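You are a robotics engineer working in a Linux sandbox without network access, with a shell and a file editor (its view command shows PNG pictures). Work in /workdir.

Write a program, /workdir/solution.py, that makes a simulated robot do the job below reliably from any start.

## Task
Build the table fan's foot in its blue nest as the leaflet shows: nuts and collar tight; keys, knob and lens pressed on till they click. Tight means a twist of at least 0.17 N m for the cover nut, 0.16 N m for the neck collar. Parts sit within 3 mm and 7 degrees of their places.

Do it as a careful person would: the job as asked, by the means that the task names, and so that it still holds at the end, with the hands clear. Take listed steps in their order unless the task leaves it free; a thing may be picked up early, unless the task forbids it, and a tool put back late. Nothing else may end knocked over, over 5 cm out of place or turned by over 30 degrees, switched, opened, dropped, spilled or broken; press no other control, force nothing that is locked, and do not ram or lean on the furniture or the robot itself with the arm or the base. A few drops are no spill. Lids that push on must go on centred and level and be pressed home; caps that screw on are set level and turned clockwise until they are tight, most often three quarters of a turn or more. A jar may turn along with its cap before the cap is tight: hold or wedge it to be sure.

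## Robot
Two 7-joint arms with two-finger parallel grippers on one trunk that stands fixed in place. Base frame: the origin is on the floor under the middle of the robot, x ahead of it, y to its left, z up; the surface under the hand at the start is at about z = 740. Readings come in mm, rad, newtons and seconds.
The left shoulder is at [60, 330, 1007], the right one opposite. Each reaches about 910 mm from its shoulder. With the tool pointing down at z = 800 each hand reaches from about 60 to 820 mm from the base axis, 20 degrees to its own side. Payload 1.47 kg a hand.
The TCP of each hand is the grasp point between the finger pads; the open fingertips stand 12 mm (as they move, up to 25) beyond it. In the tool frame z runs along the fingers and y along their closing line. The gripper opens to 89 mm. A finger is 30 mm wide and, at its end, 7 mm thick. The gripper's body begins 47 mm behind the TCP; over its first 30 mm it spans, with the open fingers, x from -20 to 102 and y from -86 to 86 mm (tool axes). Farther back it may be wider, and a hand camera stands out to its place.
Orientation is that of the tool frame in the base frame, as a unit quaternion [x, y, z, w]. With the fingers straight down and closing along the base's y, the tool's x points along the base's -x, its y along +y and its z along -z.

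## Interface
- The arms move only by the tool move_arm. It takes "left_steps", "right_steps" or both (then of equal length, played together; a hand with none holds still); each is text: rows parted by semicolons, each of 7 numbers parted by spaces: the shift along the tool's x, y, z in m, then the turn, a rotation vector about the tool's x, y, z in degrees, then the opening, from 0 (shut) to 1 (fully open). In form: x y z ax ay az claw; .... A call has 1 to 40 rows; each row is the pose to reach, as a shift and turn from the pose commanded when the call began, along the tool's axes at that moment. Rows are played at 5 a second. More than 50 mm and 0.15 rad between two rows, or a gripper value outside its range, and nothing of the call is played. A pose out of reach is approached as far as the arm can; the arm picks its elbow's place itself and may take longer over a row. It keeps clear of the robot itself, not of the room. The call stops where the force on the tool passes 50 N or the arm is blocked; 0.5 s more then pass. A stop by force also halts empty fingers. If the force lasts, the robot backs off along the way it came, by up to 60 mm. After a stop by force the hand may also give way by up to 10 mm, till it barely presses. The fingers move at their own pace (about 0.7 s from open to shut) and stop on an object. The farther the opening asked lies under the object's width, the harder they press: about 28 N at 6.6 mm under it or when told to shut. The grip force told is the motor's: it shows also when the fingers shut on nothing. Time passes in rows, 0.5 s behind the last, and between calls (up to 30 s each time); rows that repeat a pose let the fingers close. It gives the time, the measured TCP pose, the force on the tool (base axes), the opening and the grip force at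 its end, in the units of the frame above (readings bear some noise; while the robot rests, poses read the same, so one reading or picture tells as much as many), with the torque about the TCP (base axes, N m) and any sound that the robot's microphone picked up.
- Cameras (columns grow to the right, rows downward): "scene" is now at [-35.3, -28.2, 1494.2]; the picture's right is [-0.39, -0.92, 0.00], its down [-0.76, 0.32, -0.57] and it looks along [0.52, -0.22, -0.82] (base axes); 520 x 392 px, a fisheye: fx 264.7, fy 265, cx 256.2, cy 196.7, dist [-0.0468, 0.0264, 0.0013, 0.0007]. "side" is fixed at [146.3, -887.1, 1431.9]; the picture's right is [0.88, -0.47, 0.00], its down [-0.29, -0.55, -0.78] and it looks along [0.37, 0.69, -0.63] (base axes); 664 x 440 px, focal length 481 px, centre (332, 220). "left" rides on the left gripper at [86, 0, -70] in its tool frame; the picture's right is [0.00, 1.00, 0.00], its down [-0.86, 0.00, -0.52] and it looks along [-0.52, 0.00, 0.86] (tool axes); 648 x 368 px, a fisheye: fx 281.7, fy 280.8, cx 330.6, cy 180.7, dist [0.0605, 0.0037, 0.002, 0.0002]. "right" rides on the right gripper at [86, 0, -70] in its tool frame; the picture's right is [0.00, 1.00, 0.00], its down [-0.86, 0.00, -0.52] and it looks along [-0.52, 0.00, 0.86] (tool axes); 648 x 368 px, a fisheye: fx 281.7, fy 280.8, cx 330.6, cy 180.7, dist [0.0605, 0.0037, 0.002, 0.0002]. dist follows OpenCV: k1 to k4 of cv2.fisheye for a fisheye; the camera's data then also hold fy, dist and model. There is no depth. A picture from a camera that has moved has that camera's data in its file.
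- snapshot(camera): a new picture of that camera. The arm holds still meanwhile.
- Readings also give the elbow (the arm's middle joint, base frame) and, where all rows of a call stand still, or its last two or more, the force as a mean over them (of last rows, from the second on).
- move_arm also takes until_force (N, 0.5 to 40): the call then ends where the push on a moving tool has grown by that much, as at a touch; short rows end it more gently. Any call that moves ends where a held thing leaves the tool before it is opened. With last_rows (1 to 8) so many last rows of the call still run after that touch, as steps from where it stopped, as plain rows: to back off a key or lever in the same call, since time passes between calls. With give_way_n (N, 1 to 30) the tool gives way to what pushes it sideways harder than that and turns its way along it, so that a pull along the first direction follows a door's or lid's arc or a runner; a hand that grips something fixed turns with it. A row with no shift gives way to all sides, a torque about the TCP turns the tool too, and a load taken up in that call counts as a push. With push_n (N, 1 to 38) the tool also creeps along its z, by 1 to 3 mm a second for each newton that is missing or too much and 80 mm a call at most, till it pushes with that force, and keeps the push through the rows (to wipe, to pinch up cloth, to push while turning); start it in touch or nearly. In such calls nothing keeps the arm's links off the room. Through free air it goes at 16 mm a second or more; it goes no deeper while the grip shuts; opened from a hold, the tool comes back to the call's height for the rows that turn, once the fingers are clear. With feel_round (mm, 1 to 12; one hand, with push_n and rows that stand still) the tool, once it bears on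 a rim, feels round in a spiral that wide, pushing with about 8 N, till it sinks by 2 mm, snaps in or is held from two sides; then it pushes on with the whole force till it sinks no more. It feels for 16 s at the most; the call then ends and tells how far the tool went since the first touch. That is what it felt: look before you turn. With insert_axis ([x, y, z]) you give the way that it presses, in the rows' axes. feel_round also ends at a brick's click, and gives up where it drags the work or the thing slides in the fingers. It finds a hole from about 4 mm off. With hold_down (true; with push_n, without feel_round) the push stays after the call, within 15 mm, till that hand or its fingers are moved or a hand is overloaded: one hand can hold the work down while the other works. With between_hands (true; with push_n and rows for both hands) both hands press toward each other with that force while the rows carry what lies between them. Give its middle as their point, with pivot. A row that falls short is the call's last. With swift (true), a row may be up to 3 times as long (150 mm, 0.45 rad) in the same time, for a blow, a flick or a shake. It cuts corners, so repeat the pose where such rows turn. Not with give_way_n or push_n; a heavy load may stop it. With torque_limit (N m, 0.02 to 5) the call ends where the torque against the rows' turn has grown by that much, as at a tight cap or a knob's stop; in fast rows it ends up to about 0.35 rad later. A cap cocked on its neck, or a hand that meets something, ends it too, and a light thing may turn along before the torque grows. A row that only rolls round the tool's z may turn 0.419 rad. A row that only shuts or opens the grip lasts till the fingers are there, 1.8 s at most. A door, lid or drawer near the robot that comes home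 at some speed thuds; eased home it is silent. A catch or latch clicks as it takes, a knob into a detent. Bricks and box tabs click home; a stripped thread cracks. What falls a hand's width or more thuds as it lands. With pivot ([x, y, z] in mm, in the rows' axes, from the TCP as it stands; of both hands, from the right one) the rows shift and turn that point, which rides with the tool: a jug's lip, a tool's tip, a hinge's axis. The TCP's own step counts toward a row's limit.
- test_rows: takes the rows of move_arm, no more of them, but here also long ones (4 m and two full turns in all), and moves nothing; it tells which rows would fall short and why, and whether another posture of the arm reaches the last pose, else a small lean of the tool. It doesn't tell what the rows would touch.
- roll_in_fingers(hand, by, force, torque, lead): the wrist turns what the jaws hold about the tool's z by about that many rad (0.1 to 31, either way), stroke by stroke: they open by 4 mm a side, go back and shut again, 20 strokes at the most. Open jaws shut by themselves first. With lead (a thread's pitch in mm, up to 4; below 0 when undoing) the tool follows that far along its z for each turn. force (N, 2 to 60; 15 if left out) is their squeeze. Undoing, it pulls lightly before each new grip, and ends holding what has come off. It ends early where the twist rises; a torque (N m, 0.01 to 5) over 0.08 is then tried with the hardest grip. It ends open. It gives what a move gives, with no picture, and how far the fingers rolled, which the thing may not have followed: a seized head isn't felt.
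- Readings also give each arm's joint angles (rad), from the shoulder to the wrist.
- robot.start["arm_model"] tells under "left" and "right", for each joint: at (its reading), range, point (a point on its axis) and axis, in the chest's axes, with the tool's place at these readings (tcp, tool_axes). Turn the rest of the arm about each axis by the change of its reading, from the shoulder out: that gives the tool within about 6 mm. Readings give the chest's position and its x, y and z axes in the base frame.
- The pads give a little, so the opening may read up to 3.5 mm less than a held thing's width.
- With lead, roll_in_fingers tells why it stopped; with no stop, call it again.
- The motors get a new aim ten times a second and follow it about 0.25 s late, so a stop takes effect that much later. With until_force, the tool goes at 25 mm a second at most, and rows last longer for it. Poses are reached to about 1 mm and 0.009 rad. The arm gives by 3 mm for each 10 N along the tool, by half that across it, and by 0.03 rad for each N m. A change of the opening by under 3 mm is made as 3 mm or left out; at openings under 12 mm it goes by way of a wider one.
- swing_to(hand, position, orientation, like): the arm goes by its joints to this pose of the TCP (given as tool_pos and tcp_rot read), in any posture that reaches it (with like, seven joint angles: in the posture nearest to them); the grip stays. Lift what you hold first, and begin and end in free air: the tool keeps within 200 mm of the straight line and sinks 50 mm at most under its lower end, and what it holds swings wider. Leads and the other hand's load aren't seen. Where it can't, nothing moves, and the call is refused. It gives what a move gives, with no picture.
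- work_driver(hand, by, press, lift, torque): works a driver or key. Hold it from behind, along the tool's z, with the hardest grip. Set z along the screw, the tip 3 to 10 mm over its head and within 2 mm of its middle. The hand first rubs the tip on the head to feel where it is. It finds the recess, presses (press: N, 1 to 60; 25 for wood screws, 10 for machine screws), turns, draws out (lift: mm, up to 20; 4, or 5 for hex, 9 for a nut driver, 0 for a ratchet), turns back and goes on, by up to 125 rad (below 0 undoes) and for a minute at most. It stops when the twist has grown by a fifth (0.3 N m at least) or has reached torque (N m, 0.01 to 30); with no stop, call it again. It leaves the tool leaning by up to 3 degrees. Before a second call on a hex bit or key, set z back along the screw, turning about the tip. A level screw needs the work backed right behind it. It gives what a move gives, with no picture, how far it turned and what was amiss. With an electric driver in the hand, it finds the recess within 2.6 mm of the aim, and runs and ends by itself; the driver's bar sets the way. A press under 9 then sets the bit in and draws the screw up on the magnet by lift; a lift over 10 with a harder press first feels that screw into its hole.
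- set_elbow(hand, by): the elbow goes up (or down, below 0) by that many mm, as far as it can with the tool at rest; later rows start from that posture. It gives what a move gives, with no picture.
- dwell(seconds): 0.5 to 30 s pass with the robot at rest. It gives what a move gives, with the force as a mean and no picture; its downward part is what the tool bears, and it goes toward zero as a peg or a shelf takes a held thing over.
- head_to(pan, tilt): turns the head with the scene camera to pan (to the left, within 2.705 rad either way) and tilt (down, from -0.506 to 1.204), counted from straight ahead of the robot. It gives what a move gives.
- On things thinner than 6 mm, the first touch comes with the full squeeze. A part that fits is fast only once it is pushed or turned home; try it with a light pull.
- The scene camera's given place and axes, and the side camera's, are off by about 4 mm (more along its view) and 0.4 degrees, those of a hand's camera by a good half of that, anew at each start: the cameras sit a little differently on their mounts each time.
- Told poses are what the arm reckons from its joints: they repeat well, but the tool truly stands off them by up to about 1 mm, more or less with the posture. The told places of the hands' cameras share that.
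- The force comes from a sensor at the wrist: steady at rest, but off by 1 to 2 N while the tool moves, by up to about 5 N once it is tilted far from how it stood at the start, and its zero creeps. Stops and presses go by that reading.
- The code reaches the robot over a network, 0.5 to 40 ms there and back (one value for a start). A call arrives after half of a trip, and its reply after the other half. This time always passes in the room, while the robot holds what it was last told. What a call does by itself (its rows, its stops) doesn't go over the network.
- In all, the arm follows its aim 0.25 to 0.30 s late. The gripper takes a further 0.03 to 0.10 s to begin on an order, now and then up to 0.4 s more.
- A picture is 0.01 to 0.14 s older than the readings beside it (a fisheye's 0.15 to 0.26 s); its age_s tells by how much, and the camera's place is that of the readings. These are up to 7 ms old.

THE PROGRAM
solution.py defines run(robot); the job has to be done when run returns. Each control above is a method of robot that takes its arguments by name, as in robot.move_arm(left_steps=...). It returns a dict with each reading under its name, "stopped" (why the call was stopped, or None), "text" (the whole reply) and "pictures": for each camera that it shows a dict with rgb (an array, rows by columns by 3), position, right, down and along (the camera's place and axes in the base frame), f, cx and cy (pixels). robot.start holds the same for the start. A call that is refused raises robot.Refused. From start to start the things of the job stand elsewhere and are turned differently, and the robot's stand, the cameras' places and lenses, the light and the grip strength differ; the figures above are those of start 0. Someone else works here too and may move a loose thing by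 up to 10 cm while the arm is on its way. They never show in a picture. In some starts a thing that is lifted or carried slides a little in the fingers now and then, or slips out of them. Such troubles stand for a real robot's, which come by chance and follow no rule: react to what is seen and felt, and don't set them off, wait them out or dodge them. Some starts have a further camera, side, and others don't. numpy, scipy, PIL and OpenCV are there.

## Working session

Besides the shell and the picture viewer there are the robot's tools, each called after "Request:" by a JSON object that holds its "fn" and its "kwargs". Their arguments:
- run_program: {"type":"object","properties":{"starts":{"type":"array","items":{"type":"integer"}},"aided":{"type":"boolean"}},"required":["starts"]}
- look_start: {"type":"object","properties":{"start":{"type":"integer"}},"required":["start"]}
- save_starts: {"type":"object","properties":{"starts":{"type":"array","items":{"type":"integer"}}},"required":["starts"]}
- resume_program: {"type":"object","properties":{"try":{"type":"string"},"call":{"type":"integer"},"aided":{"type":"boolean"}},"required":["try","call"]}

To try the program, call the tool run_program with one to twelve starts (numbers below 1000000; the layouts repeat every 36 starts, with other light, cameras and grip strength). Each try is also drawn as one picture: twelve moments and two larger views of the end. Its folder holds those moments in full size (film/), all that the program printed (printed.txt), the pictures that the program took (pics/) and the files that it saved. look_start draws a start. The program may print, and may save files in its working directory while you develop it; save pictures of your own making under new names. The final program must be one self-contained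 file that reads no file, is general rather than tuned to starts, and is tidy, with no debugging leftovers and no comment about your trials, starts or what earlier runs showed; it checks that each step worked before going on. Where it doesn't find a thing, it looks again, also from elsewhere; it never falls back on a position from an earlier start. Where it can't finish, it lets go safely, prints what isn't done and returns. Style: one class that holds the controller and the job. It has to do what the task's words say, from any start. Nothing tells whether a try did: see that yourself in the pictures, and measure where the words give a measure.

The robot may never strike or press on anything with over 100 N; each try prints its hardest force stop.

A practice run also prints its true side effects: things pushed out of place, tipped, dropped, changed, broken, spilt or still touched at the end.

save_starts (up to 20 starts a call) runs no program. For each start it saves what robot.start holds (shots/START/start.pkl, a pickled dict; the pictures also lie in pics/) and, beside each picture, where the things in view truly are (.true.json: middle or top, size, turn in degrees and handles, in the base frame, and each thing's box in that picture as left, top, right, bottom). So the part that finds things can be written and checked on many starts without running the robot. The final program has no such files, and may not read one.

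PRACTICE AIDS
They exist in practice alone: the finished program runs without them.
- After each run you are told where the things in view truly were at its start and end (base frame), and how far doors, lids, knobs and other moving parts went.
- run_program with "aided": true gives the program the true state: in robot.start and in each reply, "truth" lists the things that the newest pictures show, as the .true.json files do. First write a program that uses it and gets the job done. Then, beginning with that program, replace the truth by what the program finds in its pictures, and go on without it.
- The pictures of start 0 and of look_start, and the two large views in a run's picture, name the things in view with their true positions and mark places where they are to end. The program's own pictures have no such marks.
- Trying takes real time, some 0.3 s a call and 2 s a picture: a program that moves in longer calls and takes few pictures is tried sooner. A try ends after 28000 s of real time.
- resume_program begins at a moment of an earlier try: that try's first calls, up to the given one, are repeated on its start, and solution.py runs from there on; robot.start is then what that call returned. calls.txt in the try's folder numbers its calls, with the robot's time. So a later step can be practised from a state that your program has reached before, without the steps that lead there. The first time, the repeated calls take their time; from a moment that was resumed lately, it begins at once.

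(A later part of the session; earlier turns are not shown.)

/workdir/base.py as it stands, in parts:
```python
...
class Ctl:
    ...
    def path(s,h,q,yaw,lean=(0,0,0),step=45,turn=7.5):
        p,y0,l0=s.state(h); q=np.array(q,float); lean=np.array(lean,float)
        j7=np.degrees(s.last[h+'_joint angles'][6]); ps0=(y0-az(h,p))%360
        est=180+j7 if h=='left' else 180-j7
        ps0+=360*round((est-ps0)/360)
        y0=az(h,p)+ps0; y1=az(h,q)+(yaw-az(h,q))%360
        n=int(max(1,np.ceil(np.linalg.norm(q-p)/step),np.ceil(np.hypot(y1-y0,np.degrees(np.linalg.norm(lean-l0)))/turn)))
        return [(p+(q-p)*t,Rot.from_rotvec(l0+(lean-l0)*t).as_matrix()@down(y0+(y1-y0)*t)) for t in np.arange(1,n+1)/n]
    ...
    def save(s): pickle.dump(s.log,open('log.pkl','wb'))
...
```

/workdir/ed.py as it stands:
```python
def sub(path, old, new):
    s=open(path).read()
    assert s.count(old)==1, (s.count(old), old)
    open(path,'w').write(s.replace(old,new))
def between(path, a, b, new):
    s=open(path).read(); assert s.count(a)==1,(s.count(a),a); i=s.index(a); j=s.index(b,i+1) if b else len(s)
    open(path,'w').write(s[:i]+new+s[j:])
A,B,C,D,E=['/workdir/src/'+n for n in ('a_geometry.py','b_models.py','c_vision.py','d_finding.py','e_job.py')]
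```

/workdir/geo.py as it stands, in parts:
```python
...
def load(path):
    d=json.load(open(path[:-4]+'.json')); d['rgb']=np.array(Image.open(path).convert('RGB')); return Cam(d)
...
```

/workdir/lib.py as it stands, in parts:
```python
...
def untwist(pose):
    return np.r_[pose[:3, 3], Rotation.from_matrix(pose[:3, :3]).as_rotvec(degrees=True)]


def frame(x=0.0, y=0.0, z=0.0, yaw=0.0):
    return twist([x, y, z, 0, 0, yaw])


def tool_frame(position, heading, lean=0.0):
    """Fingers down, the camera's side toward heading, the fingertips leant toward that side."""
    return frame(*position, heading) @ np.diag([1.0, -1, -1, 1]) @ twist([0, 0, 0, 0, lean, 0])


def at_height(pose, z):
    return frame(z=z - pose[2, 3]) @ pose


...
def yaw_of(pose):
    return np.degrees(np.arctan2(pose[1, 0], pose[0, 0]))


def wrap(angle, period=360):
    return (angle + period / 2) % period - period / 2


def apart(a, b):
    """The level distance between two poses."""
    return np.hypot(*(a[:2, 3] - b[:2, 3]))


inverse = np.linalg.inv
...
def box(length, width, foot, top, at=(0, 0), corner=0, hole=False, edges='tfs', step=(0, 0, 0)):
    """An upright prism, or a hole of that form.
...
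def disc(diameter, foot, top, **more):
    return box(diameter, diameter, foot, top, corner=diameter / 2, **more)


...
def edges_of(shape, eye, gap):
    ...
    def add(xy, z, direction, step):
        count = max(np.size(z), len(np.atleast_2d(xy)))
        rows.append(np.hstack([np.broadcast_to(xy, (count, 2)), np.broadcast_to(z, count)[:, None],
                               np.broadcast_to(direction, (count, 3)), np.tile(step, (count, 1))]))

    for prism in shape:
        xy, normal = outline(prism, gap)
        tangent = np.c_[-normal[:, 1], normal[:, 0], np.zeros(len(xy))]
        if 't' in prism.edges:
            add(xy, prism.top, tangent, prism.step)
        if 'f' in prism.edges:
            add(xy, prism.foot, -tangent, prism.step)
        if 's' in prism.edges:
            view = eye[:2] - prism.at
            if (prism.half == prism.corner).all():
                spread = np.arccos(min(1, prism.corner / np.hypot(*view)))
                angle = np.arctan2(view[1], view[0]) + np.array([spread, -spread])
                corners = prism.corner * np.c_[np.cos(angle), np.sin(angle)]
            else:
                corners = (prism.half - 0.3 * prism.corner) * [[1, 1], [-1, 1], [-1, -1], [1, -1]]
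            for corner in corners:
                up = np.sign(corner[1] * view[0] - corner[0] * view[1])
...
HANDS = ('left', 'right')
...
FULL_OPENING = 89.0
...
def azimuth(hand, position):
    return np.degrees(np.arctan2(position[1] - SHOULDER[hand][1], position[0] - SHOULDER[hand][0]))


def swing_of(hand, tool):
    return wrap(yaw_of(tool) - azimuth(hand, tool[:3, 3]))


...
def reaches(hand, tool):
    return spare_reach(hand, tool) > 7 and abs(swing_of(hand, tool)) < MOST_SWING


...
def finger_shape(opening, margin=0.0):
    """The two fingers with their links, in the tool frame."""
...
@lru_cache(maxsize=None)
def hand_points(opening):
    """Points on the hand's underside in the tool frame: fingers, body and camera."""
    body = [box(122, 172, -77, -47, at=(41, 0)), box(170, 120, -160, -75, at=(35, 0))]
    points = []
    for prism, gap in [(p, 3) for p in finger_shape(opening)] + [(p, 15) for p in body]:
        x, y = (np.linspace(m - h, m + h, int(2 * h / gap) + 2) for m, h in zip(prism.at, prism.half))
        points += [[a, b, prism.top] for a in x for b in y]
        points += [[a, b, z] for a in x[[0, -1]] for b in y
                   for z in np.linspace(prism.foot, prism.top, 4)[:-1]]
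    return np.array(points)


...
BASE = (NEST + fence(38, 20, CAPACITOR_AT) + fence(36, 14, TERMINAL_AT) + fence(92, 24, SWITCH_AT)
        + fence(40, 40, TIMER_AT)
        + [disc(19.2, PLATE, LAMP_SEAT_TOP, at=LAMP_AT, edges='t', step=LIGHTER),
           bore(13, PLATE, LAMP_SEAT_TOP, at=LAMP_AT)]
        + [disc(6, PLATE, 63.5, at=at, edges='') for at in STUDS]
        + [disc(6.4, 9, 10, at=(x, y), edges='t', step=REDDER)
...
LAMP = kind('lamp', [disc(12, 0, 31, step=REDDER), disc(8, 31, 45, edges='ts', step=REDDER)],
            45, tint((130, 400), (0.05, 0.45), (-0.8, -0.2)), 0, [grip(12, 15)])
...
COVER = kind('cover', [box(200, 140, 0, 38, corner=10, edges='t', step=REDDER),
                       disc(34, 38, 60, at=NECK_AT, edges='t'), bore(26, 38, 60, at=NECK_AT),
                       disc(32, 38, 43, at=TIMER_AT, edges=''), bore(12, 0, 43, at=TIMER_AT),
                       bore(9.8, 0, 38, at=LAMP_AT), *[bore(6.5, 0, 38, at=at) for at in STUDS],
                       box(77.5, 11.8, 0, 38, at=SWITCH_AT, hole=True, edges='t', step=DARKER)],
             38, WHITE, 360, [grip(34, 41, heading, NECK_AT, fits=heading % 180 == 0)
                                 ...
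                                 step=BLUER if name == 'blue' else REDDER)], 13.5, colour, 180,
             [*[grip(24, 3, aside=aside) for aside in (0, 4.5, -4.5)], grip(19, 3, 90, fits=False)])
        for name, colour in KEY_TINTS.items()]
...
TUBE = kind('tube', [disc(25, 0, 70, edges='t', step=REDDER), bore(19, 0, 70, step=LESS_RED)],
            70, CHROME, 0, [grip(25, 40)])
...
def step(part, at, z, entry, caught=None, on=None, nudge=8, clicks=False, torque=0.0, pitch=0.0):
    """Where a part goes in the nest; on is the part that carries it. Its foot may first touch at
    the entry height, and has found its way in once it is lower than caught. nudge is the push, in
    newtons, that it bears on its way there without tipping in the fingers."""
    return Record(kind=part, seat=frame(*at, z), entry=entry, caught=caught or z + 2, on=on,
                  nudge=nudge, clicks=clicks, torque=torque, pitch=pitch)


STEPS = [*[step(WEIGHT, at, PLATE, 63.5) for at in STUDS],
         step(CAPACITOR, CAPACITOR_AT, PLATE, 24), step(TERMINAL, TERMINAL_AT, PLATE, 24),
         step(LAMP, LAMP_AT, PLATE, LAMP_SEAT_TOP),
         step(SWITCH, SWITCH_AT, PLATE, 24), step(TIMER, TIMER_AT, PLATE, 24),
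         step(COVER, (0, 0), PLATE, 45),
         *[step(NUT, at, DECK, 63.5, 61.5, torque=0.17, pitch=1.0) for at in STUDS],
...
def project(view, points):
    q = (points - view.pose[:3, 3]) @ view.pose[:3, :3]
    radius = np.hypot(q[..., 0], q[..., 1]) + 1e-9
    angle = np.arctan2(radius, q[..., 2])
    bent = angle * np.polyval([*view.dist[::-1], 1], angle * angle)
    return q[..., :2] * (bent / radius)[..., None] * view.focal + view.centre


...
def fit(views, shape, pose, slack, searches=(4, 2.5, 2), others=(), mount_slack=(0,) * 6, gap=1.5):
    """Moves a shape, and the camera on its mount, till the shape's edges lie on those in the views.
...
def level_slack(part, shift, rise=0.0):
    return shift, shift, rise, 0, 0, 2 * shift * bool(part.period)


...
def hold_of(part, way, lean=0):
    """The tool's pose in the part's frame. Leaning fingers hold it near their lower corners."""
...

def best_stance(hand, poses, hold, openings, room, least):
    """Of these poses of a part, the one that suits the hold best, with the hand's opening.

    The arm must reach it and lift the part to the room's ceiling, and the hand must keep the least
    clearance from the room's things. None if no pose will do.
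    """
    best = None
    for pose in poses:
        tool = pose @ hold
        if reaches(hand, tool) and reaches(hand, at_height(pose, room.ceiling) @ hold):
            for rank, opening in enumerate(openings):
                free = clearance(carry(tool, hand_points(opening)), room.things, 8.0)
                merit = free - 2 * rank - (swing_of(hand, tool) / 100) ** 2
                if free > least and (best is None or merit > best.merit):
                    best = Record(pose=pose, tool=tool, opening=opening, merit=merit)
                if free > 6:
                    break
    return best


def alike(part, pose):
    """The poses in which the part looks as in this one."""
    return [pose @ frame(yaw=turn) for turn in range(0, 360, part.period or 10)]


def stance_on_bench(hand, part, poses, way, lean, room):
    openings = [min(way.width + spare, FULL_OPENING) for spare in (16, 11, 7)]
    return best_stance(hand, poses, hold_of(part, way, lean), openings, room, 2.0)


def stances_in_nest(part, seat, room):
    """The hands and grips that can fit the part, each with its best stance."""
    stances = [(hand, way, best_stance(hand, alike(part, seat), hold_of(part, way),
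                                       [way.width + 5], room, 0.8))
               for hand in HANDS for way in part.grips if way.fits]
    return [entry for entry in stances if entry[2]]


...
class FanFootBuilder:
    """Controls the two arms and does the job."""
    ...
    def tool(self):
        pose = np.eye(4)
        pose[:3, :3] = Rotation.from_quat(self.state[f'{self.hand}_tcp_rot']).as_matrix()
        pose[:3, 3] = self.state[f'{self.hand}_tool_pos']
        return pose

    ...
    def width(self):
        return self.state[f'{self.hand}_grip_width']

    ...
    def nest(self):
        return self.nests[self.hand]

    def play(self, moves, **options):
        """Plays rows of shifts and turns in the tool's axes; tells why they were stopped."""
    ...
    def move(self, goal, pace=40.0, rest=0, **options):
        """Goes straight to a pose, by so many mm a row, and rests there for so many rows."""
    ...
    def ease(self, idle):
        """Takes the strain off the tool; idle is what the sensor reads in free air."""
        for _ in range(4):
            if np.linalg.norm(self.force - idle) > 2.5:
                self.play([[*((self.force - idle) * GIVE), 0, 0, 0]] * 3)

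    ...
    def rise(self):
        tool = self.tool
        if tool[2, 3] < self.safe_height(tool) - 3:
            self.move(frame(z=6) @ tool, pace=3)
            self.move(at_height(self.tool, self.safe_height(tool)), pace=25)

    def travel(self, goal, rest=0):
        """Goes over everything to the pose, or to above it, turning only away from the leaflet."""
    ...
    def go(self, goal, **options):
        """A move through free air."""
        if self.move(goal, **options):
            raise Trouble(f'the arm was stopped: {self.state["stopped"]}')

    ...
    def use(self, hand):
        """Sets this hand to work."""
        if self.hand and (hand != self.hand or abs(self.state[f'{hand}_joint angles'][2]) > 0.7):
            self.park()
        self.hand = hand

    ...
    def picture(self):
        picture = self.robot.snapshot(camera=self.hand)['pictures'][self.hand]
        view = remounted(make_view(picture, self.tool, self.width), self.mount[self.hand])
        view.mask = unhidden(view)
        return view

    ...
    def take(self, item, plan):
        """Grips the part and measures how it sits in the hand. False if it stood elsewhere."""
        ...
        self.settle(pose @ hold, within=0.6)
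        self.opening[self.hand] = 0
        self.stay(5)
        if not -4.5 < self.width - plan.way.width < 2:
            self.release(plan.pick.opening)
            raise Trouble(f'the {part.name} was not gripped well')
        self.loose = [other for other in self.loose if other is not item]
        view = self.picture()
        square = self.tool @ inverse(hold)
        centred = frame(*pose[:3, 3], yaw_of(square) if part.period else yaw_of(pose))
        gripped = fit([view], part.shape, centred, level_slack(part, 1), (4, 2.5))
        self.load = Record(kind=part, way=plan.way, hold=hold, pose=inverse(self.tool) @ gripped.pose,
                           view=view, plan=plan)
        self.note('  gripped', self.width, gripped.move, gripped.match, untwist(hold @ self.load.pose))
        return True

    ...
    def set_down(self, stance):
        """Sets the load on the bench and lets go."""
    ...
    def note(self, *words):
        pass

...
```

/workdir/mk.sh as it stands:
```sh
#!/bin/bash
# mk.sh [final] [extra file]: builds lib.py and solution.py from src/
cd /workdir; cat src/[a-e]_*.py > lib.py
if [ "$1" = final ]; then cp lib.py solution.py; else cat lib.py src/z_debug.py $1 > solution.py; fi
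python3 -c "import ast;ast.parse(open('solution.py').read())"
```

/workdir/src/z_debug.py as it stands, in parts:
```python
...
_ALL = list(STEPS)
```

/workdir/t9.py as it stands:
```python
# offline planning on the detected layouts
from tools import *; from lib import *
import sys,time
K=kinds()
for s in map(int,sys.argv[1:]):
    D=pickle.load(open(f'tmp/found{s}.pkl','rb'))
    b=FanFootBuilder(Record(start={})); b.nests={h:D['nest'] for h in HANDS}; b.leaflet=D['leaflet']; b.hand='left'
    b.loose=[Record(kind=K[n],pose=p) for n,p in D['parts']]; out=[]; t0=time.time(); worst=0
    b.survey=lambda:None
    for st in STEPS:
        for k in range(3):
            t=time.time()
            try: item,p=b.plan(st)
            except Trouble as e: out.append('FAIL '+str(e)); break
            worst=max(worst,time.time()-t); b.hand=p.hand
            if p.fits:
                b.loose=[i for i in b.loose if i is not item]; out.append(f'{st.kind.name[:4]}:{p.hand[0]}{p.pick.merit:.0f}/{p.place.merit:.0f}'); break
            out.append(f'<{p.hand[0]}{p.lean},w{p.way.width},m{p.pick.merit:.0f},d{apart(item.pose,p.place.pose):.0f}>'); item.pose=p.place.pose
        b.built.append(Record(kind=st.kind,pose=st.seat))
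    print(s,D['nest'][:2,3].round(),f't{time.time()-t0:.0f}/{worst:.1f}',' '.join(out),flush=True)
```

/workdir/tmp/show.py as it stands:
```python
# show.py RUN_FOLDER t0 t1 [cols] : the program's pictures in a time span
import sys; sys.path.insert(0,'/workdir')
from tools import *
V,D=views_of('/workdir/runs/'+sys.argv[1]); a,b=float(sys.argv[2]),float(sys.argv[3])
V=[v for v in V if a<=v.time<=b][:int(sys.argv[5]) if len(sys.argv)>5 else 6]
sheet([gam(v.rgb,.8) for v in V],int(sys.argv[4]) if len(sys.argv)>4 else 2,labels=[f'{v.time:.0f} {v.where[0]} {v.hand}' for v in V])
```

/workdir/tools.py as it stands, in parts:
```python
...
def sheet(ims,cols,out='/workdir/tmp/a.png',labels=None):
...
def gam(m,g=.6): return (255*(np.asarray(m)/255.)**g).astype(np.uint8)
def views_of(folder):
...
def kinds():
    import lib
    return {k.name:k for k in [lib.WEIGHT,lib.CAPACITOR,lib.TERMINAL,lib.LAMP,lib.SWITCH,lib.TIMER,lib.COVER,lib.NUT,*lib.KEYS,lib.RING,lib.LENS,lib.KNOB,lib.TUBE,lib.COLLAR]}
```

View /workdir/tmp/a.png

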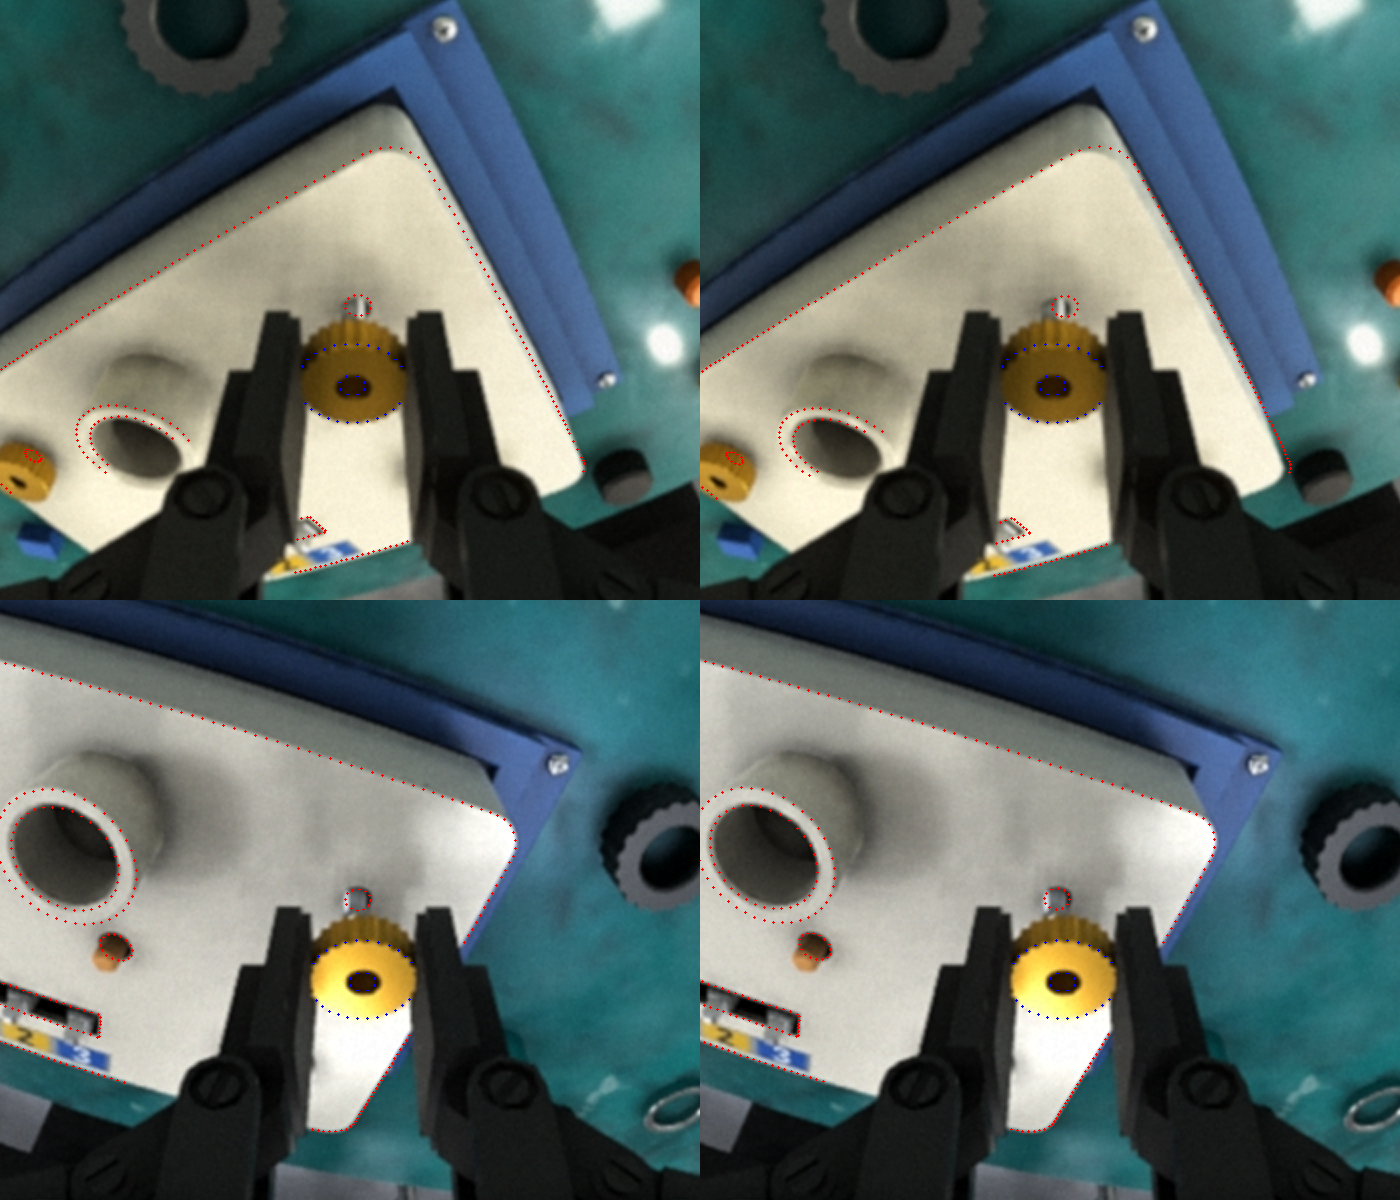

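```bash
cd /workdir && ls runs/017_start13 runs/017_start13/film; grep -n -A0 "^ *5\(8[5-9]\|9[01]\)\b" runs/017_start13/calls.txt | cut -c1-400; python3 tmp/show.py 017_start13 1030 1076 2 4
```

```text
runs/017_start13:
calls.txt
film
film.png
log.pkl
notes.txt
pics
printed.txt
solution.py

runs/017_start13/film:
00_0s.png
01_37s.png
02_84s.png
03_140s.png
04_234s.png
05_322s.png
06_492s.png
07_676s.png
08_868s.png
09_1040s.png
10_1280s.png
11_1422s.png
585:585 1034.2 s move_arm
586:586 1035.3 s move_arm
587:587 1036.5 s move_arm
588:588 1037.6 s move_arm
589:589 1039.5 s move_arm
590:590 1059.2 s roll_in_fingers
591:591 1061.2 s roll_in_fingers
```

View /workdir/tmp/a.png

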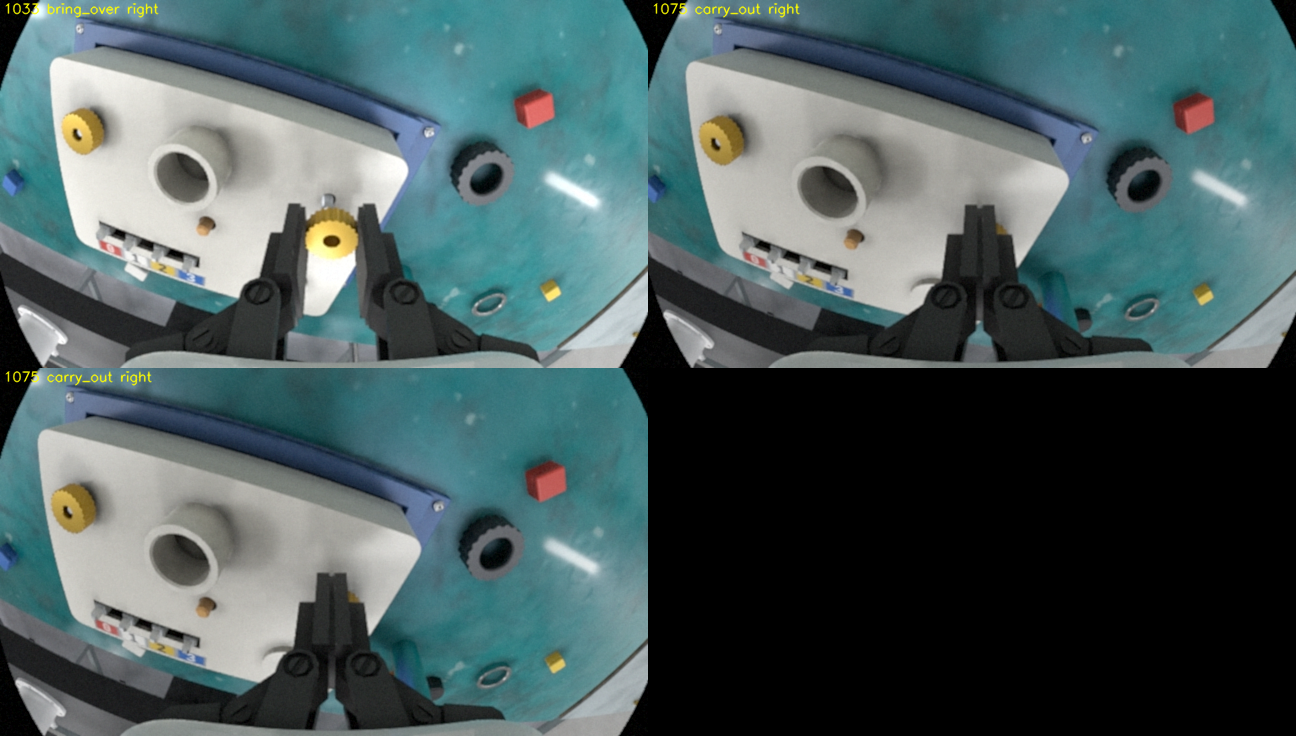

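```bash
cd /workdir && python3 -c "
from PIL import Image
m=Image.open('runs/017_start13/film/09_1040s.png'); print(m.size); m.save('tmp/a.png')"
```

```text
(640, 400)
```

View /workdir/tmp/a.png

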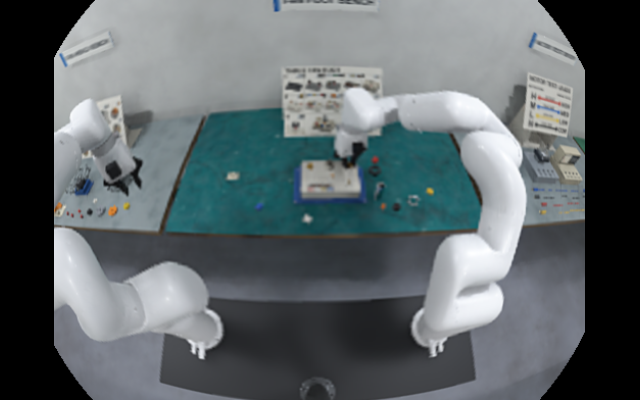

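```bash
cd /workdir && cat > tmp/n2.py <<'E'
import sys; sys.path.insert(0,'/workdir')
from tools import *
import lib; from lib import *
ims=[];lab=[]
for run,ts in (('017_start31',(1169.9,1174.3)),('017_start22',(1149,1155)),('017_start26',(1336,1343)),('017_start28',(500.7,515.1))):
    V,D=views_of('/workdir/runs/'+run)
    W=[v for v in V if v.where[0]=='take' and ts[0]-4<v.time<ts[1]+4][-2:]
    for v in W:
        p=v.tool@frame(0,0,22)
        c=project(v,p[:3,3]); x0,y0=int(c[0]-45),int(c[1]-40)
        ims.append(cv2.resize(gam(v.rgb[y0:y0+80,x0:x0+90],.9),None,fx=4,fy=4,interpolation=cv2.INTER_CUBIC)); lab.append(f'{run} {v.time:.0f}')
sheet(ims,4,labels=lab)
E
python3 tmp/n2.py
```

```text
(no output)
```

View /workdir/tmp/a.png

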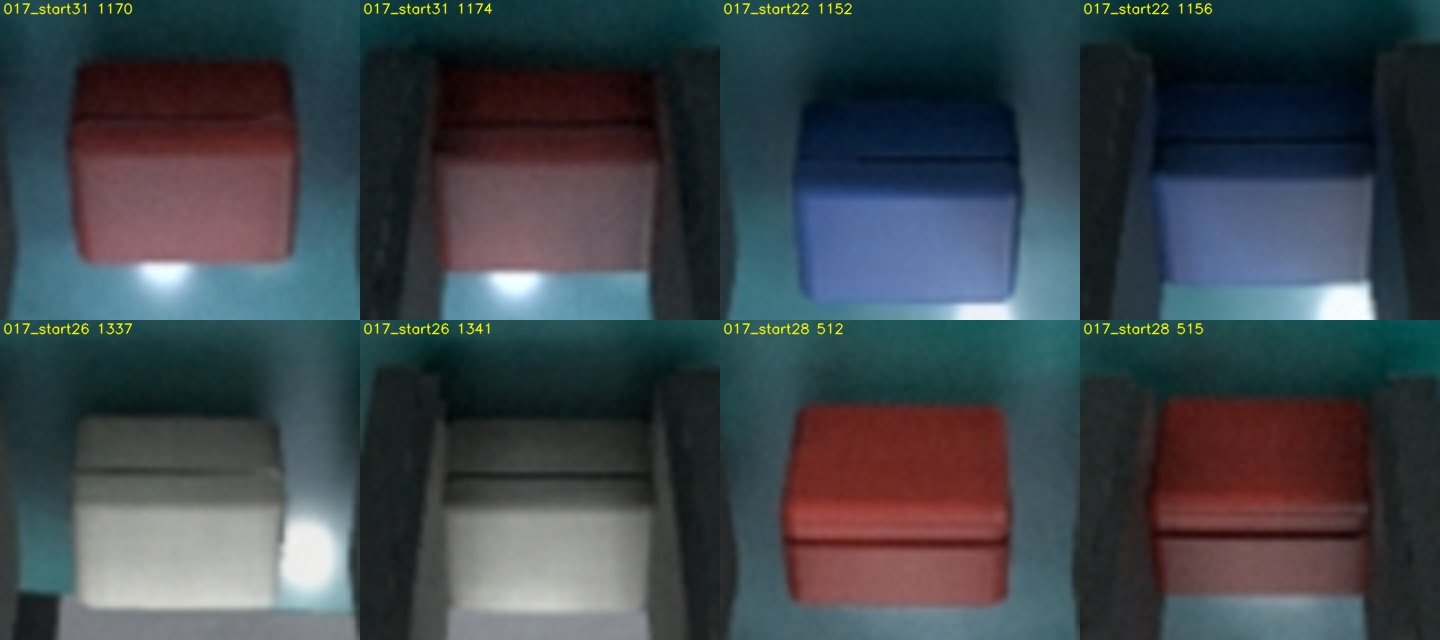

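```bash
cd /workdir && cp -r src tmp/src_ctx4
python3 - <<'E'
from ed import *
sub(A,"""        if 't' in prism.edges:
            add(xy, prism.top, tangent, prism.step)
""","""        if 't' in prism.edges:
            # Where the side shows as a thin strip, its upper edge can't be told from its lower one.
            slant = (normal * (eye[:2] - xy)).sum(1) / np.linalg.norm(eye - [*prism.at, prism.top])
            plain = prism.hole | (slant < 0.01) | (slant > 0.13)
            add(xy[plain], prism.top, tangent[plain], prism.step)
""")
sub(A,"""        count = max(np.size(z), len(np.atleast_2d(xy)))
""","""        count = len(xy) if np.ndim(xy) == 2 else len(z)
""")
E
cp lib.py tmp/lib_old.py; ./mk.sh
cat > tmp/n3.py <<'E'
import sys; sys.path[:0]=['/workdir','/workdir/tmp']
from tools import *
import lib, lib_old; from lib import *
np.set_printoptions(suppress=True,precision=2,linewidth=200)
K=kinds(); out=[]
for f in sorted(glob.glob('/workdir/runs/017_start*')):
    V,D=views_of(f); seen=set()
    for v in V:
        if v.where[0]!='bring_over' or 'cover' not in dict(v.built) or (v.step,v.hand) in seen: continue
        seen.add((v.step,v.hand))
        cov=v.nest@dict(v.built)['cover']; part=STEPS[v.step].kind
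        oth=[(part.shape,v.tool@v.held),(BASE,v.nest)]+[(K[n].shape,v.nest@p) for n,p in v.built if n!='cover']
        a=lib_old.fit([v],COVER.shape,cov,(1.5,1.5,1,.15,.15,.5),(6,4,2.5),oth,gap=2.5)
        b=fit([v],COVER.shape,cov,(1.5,1.5,1,.15,.15,.5),(6,4,2.5),oth,gap=2.5)
        c=fit([v],COVER.shape,cov,(1.5,1.5,1,.15,.15,.5),(4,2.5),oth,gap=2.5)
        out.append([*a.move[:3],a.match,*b.move[:3],b.match,*c.move[:3],c.match])
        if max(abs(a.move-b.move)[:3].max(),abs(c.move-b.move)[:3].max())>.3: print(f[-7:],part.name,np.array(out[-1]))
out=np.array(out); print(len(out)); print(out.mean(0)); print(out.std(0)); print(abs(out).max(0))
E
python3 tmp/n3.py
```

```text
start20 yellow key [-0.97 -0.38  0.06  0.72  0.19 -0.11 -0.33  0.87  0.19 -0.11 -0.33  0.88]
start22 knob [-0.16 -0.15  0.03  0.84  0.16 -0.17  0.18  0.85  0.17 -0.18  0.18  0.85]
start29 nut [ 1.84 -0.1   1.39  0.73 -0.44 -0.74  0.35  0.88 -0.43 -0.74  0.36  0.88]
start31 nut [ 0.15 -0.09 -0.1   0.84  0.64  0.05  0.13  0.86  0.63  0.05  0.13  0.86]
start32 yellow key [-0.23 -0.31  0.05  0.78  0.36 -0.16 -0.17  0.86  0.36 -0.16 -0.16  0.86]
start33 yellow key [-0.46 -0.28  0.42  0.76  0.42 -0.05  0.12  0.87  0.42 -0.05  0.12  0.87]
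97
[ 0.37  0.02  0.01  0.84  0.38  0.01 -0.    0.85  0.38  0.01 -0.    0.85]
[0.61 0.38 0.25 0.04 0.58 0.38 0.21 0.04 0.58 0.38 0.21 0.04]
[1.84 1.18 1.39 0.94 1.49 1.18 0.55 0.95 1.49 1.18 0.55 0.95]
```

```bash
cd /workdir && cat > tmp/n4.py <<'E'
import sys; sys.path[:0]=['/workdir','/workdir/tmp']
from tools import *
import lib, lib_old; from lib import *
np.set_printoptions(suppress=True,precision=2,linewidth=200)
K=kinds(); out={}
for f in sorted(glob.glob('/workdir/runs/017_start*')):
    V,D=views_of(f)
    for i in range(2,len(V)-1):
        a,b,c,d=V[i-2:i+2]
        if not(a.where[0]==b.where[0]==c.where[0]=='take' and c.opening<b.opening-3 and d.where[0]=='bring_over' and d.held is not None): continue
        p0=c.tool@d.held
        name,pose=min(b.loose,key=lambda e:apart(e[1],p0)); part=K[name]
        pose=frame(*pose[:3,3],yaw_of(pose)+(wrap(yaw_of(p0)-yaw_of(pose),part.period) if part.period else yaw_of(p0)-yaw_of(pose)))
        both=fit([a,b],part.shape,pose,level_slack(part,1.5,1),(5,3,2.5)).pose
        cen=frame(*both[:3,3],yaw_of(p0))
        t=inverse(c.tool)@cen
        if part is not COVER: t[1,3]=0
        cen2=c.tool@t
        r=[(inverse(c.tool)@fit([c],part.shape,p,level_slack(part,1),s).pose)[:2,3]-t[:2,3] for p,s in ((cen,(4,2.5)),(cen2,(2.5,)))]
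        out.setdefault(name.split()[-1],[]).append([*r[0],*r[1]])
        if abs(r[0]-r[1]).max()>.5: print(f[-7:],c.time,name,r)
for k,o in out.items(): o=np.array(o); print(k,len(o),o.mean(0),o.std(0),abs(o).max(0))
E
python3 tmp/n4.py
```

```text
start22 302.0 lamp [array([-1.64, -0.27]), array([ 0.64, -0.19])]
start22 428.5 red key [array([-1.48, -0.04]), array([0.94, 0.  ])]
start22 975.2 red key [array([-0.76,  1.74]), array([-0.76, -0.01])]
start24 1151.5 lens [array([-0.01, -0.6 ]), array([-0.16,  0.06])]
start26 583.3 red key [array([-0.67,  1.4 ]), array([-0.69,  0.01])]
start26 1280.5 red key [array([-0.46,  1.26]), array([-0.37, -0.  ])]
start27 275.4 lamp [array([-1.19,  0.86]), array([-1.19, -0.53])]
start27 1061.6 red key [array([-0.15,  1.19]), array([-0.12,  0.  ])]
start27 3113.5 white key [array([ 0.08, -0.85]), array([ 0.08, -0.  ])]
start27 4373.8 blue key [array([-0.22, -0.77]), array([-0.28, -0.  ])]
start28 930.9 red key [array([-1.65, -0.23]), array([ 0.62, -0.  ])]
start29 249.6 terminal block [array([ 0.02, -0.63]), array([0.01, 0.36])]
start29 377.4 red key [array([-0.76, -0.63]), array([-0.69,  0.02])]
start29 493.2 red key [array([-0.64, -0.59]), array([-0.57,  0.58])]
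start30 428.0 lamp [array([-0.79, -0.99]), array([ 0.34, -0.92])]
start30 2797.1 yellow key [array([0.05, 0.72]), array([0.03, 0.  ])]
start30 3232.5 blue key [array([ 1.51, -0.17]), array([ 0.19, -0.  ])]
start30 3312.7 lens [array([ 0.22, -1.06]), array([-0.12, -0.19])]
start31 344.5 lamp [array([-0.96,  0.9 ]), array([0.33, 0.8 ])]
start31 429.4 red key [array([-1.33, -0.11]), array([-0.72,  0.01])]
start31 592.8 red key [array([-0.88,  0.91]), array([0.42, 0.  ])]
start31 1174.3 red key [array([-1.91,  0.1 ]), array([-0.82,  0.01])]
start32 326.7 lamp [array([-1.38,  0.84]), array([ 0.01, -0.64])]
start33 353.5 terminal block [array([-0.26, -0.13]), array([-0.24,  0.38])]
start33 391.7 lamp [array([-1.84, -0.27]), array([ 0.2 , -0.16])]
start33 486.4 red key [array([ 0.06, -1.1 ]), array([0.02, 0.  ])]
start33 1376.2 blue key [array([0.03, 0.97]), array([0.05, 0.  ])]
weight 24 [-0.19  0.15 -0.19  0.14] [0.24 0.22 0.24 0.19] [0.78 0.58 0.78 0.45]
capacitor 13 [-0.11  0.04 -0.1   0.02] [0.42 0.19 0.4  0.12] [1.25 0.39 1.16 0.31]
block 12 [-0.15  0.01 -0.17  0.2 ] [0.37 0.33 0.36 0.17] [0.84 0.63 0.86 0.5 ]
lamp 13 [-0.67  0.26 -0.03  0.05] [0.79 0.61 0.56 0.59] [1.84 0.99 1.19 0.92]
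switch 22 [-0.21  0.14 -0.21  0.13] [0.28 0.3  0.28 0.28] [1.   0.63 0.99 0.63]
key 88 [-0.21  0.07 -0.14  0.01] [0.49 0.45 0.37 0.06] [1.91 1.74 0.94 0.58]
timer 11 [0.02 0.18 0.02 0.18] [0.35 0.23 0.35 0.23] [0.77 0.53 0.77 0.53]
cover 11 [0.01 0.13 0.01 0.13] [0.19 0.39 0.19 0.39] [0.32 0.83 0.32 0.83]
nut 22 [-0.02  0.05 -0.03  0.07] [0.28 0.18 0.27 0.17] [0.74 0.37 0.73 0.41]
ring 8 [-0.07  0.36 -0.07  0.33] [0.19 0.17 0.19 0.14] [0.35 0.59 0.35 0.58]
lens 8 [ 0.07 -0.23  0.02 -0.02] [0.18 0.51 0.2  0.3 ] [0.48 1.06 0.52 0.58]
knob 8 [-0.04 -0.02 -0.02 -0.03] [0.29 0.32 0.29 0.28] [0.63 0.59 0.63 0.54]
tube 8 [-0.09 -0.05 -0.08 -0.03] [0.09 0.23 0.09 0.23] [0.24 0.44 0.23 0.46]
collar 8 [-0.07  0.28 -0.05  0.27] [0.43 0.15 0.41 0.13] [0.89 0.45 0.87 0.43]
```

```bash
cd /workdir && python3 - <<'E'
from ed import *
sub(B,'''def hand_points(opening):
    """Points on the hand's underside in the tool frame: fingers, body and camera."""
    body = [box(122, 172, -77, -47, at=(41, 0)), box(170, 120, -160, -75, at=(35, 0))]
    points = []
    for prism, gap in [(p, 3) for p in finger_shape(opening)] + [(p, 15) for p in body]:
''','''def hand_points(width, opening):
    """Points on the hand's underside in the tool frame: body, camera, and the fingers both open
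    and shut to that width."""
    fingers = finger_shape(opening) + finger_shape(width)[::4]
    body = [box(122, 172, -77, -47, at=(41, 0)), box(170, 120, -160, -75, at=(35, 0))]
    points = []
    for prism, gap in [(p, 3) for p in fingers] + [(p, 15) for p in body]:
''')
sub(D,"def best_stance(hand, poses, hold, openings, room, least):","def best_stance(hand, poses, hold, width, openings, room, least):")
sub(D,"hand_points(opening)), room","hand_points(width, opening)), room")
sub(D,"hold_of(part, way, lean), openings, room, 2.0)","hold_of(part, way, lean), way.width, openings, room, 2.0)")
sub(D,"""                                       [way.width + 5], room, 0.8))""","""                                       way.width, [way.width + 5], room, 0.8))""")
sub(B,"for aside in (0, 4.5, -4.5)]","for aside in (0, 5, -5)]")
sub(E,"""        square = self.tool @ inverse(hold)
        centred = frame(*pose[:3, 3], yaw_of(square) if part.period else yaw_of(pose))
        gripped = fit([view], part.shape, centred, level_slack(part, 1), (4, 2.5))
""","""        square = self.tool @ inverse(hold)
        across = self.tool[:3, 1]
        centred = frame(*pose[:3, 3] + across * (across @ (square - pose)[:3, 3]), yaw_of(square))
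        gripped = fit([view], part.shape, centred, level_slack(part, 1), (4, 2.5)[part is not COVER:])
""")
E
cat > tmp/x6.py <<'E'
STEPS[:] = [_ALL[i] for i in (7, 8, 9, 17, 18)]
_screw = FanFootBuilder.screw
def _sc(self, step):
    axis = self.tool @ self.load.pose
    def turned(by):
        pose = self.tool @ self.load.pose
        return frame(*pose[:3, 3], by) @ frame(*-pose[:3, 3]) @ self.tool
    idle = self.force
    sw = swing_of(self.hand, self.tool)
    def pull(tag):
        z = self.tool[2, 3]; f0 = self.force
        self.play([[0, 0, -0.7, 0, 0, 0], [0, 0, -1.4, 0, 0, 0], [0, 0, -2, 0, 0, 0]] + [[0, 0, -2, 0, 0, 0]] * 2)
        self.note('  pull', tag, f0, self.tool[2, 3] - z, self.force - f0, z - self.nest[2, 3])
        self.move(at_height(self.tool, z - 3), pace=1, until_force=3 + max(0, (self.force - f0)[2]))
        self.note('    back', self.tool[2, 3] - z, self.force - f0)
        self.ease(idle)
    pull(0)
    if sw < -10:
        self.move(turned(-10 - sw)); pull('back')
    for by in (20, 30, 40, 60):
        self.move(frame(z=-by / 360 * step.pitch) @ turned(-by), rest=2)
        pull(by)
    _screw(self, step)
FanFootBuilder.screw = _sc
E
./mk.sh tmp/x6.py; python3 t9.py 0 3 7 2>&1 | tail -20
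```

```text
Traceback (most recent call last):
  File "/workdir/t9.py", line 6, in <module>
    D=pickle.load(open(f'tmp/found{s}.pkl','rb'))
                  ~~~~^^^^^^^^^^^^^^^^^^^^^^^^^^
FileNotFoundError: [Errno 2] No such file or directory: 'tmp/found0.pkl'
```

```bash
cd /workdir && python3 - <<'E'
from ed import *
sub(E,"(4, 2.5)[part is not COVER:])","(2.5,))")
E
cat >> tmp/x6.py <<'E'
_prepare = FanFootBuilder.prepare
def _prep(self):
    keep = list(STEPS); STEPS[:] = _ALL
    _prepare(self)
    dropped = []
    for lap in range(3):
        for item in sorted(self.loose, key=lambda i: i.pose[1, 3] * (1 - 2 * (lap % 2))):
            part = item.kind
            if part is COVER or getattr(item, 'dropped', False): continue
            try:
                for _ in range(2):
                    room = self.room(item)
                    picks = [(hand, way, stance_on_bench(hand, part, alike(part, item.pose), way, 0, room)) for hand in HANDS for way in part.grips if way.fits and not way.aside]
                    picks = [p for p in picks if p[2]]
                    if not picks: break
                    hand, way, pick = max(picks, key=lambda p: p[2].merit + 3 * (p[0] == self.hand) - 0.1 * part.grips.index(p[1]))
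                    plan = Record(hand=hand, way=way, lean=0, pick=pick, fits=False)
                    self.note(part.name, hand, way.width, untwist(item.pose))
                    self.use(hand)
                    if self.take(item, plan):
                        self.rise()
                        here = self.tool
                        self.go(frame(-60) @ here); self.go(here)
                        self.set_down(pick)
                        break
            except (Trouble, self.robot.Refused) as trouble:
                self.note('TROUBLE', trouble)
                print(trouble)
                if 'slipped' in str(trouble):
                    lost = self.loose[-1]; lost.dropped = True
                    self.opening[self.hand] = FULL_OPENING
                    self.rise()
                    out = azimuth(self.hand, lost.pose[:3, 3])
                    for swing in (-100, 0, 100):
                        tool = tool_frame(lost.pose[:3, 3] + [0, 0, 110], out + swing) @ frame(-45)
                        if reaches(self.hand, tool):
                            self.travel(tool, rest=3); self.picture()
                    if part in (TUBE, LAMP): lost.kind = Record(**{**vars(part), 'shape': [disc(130, 0, 26)]})
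    STEPS[:] = keep
FanFootBuilder.prepare = _prep
E
./mk.sh tmp/x6.py
```

```text
(no output)
```

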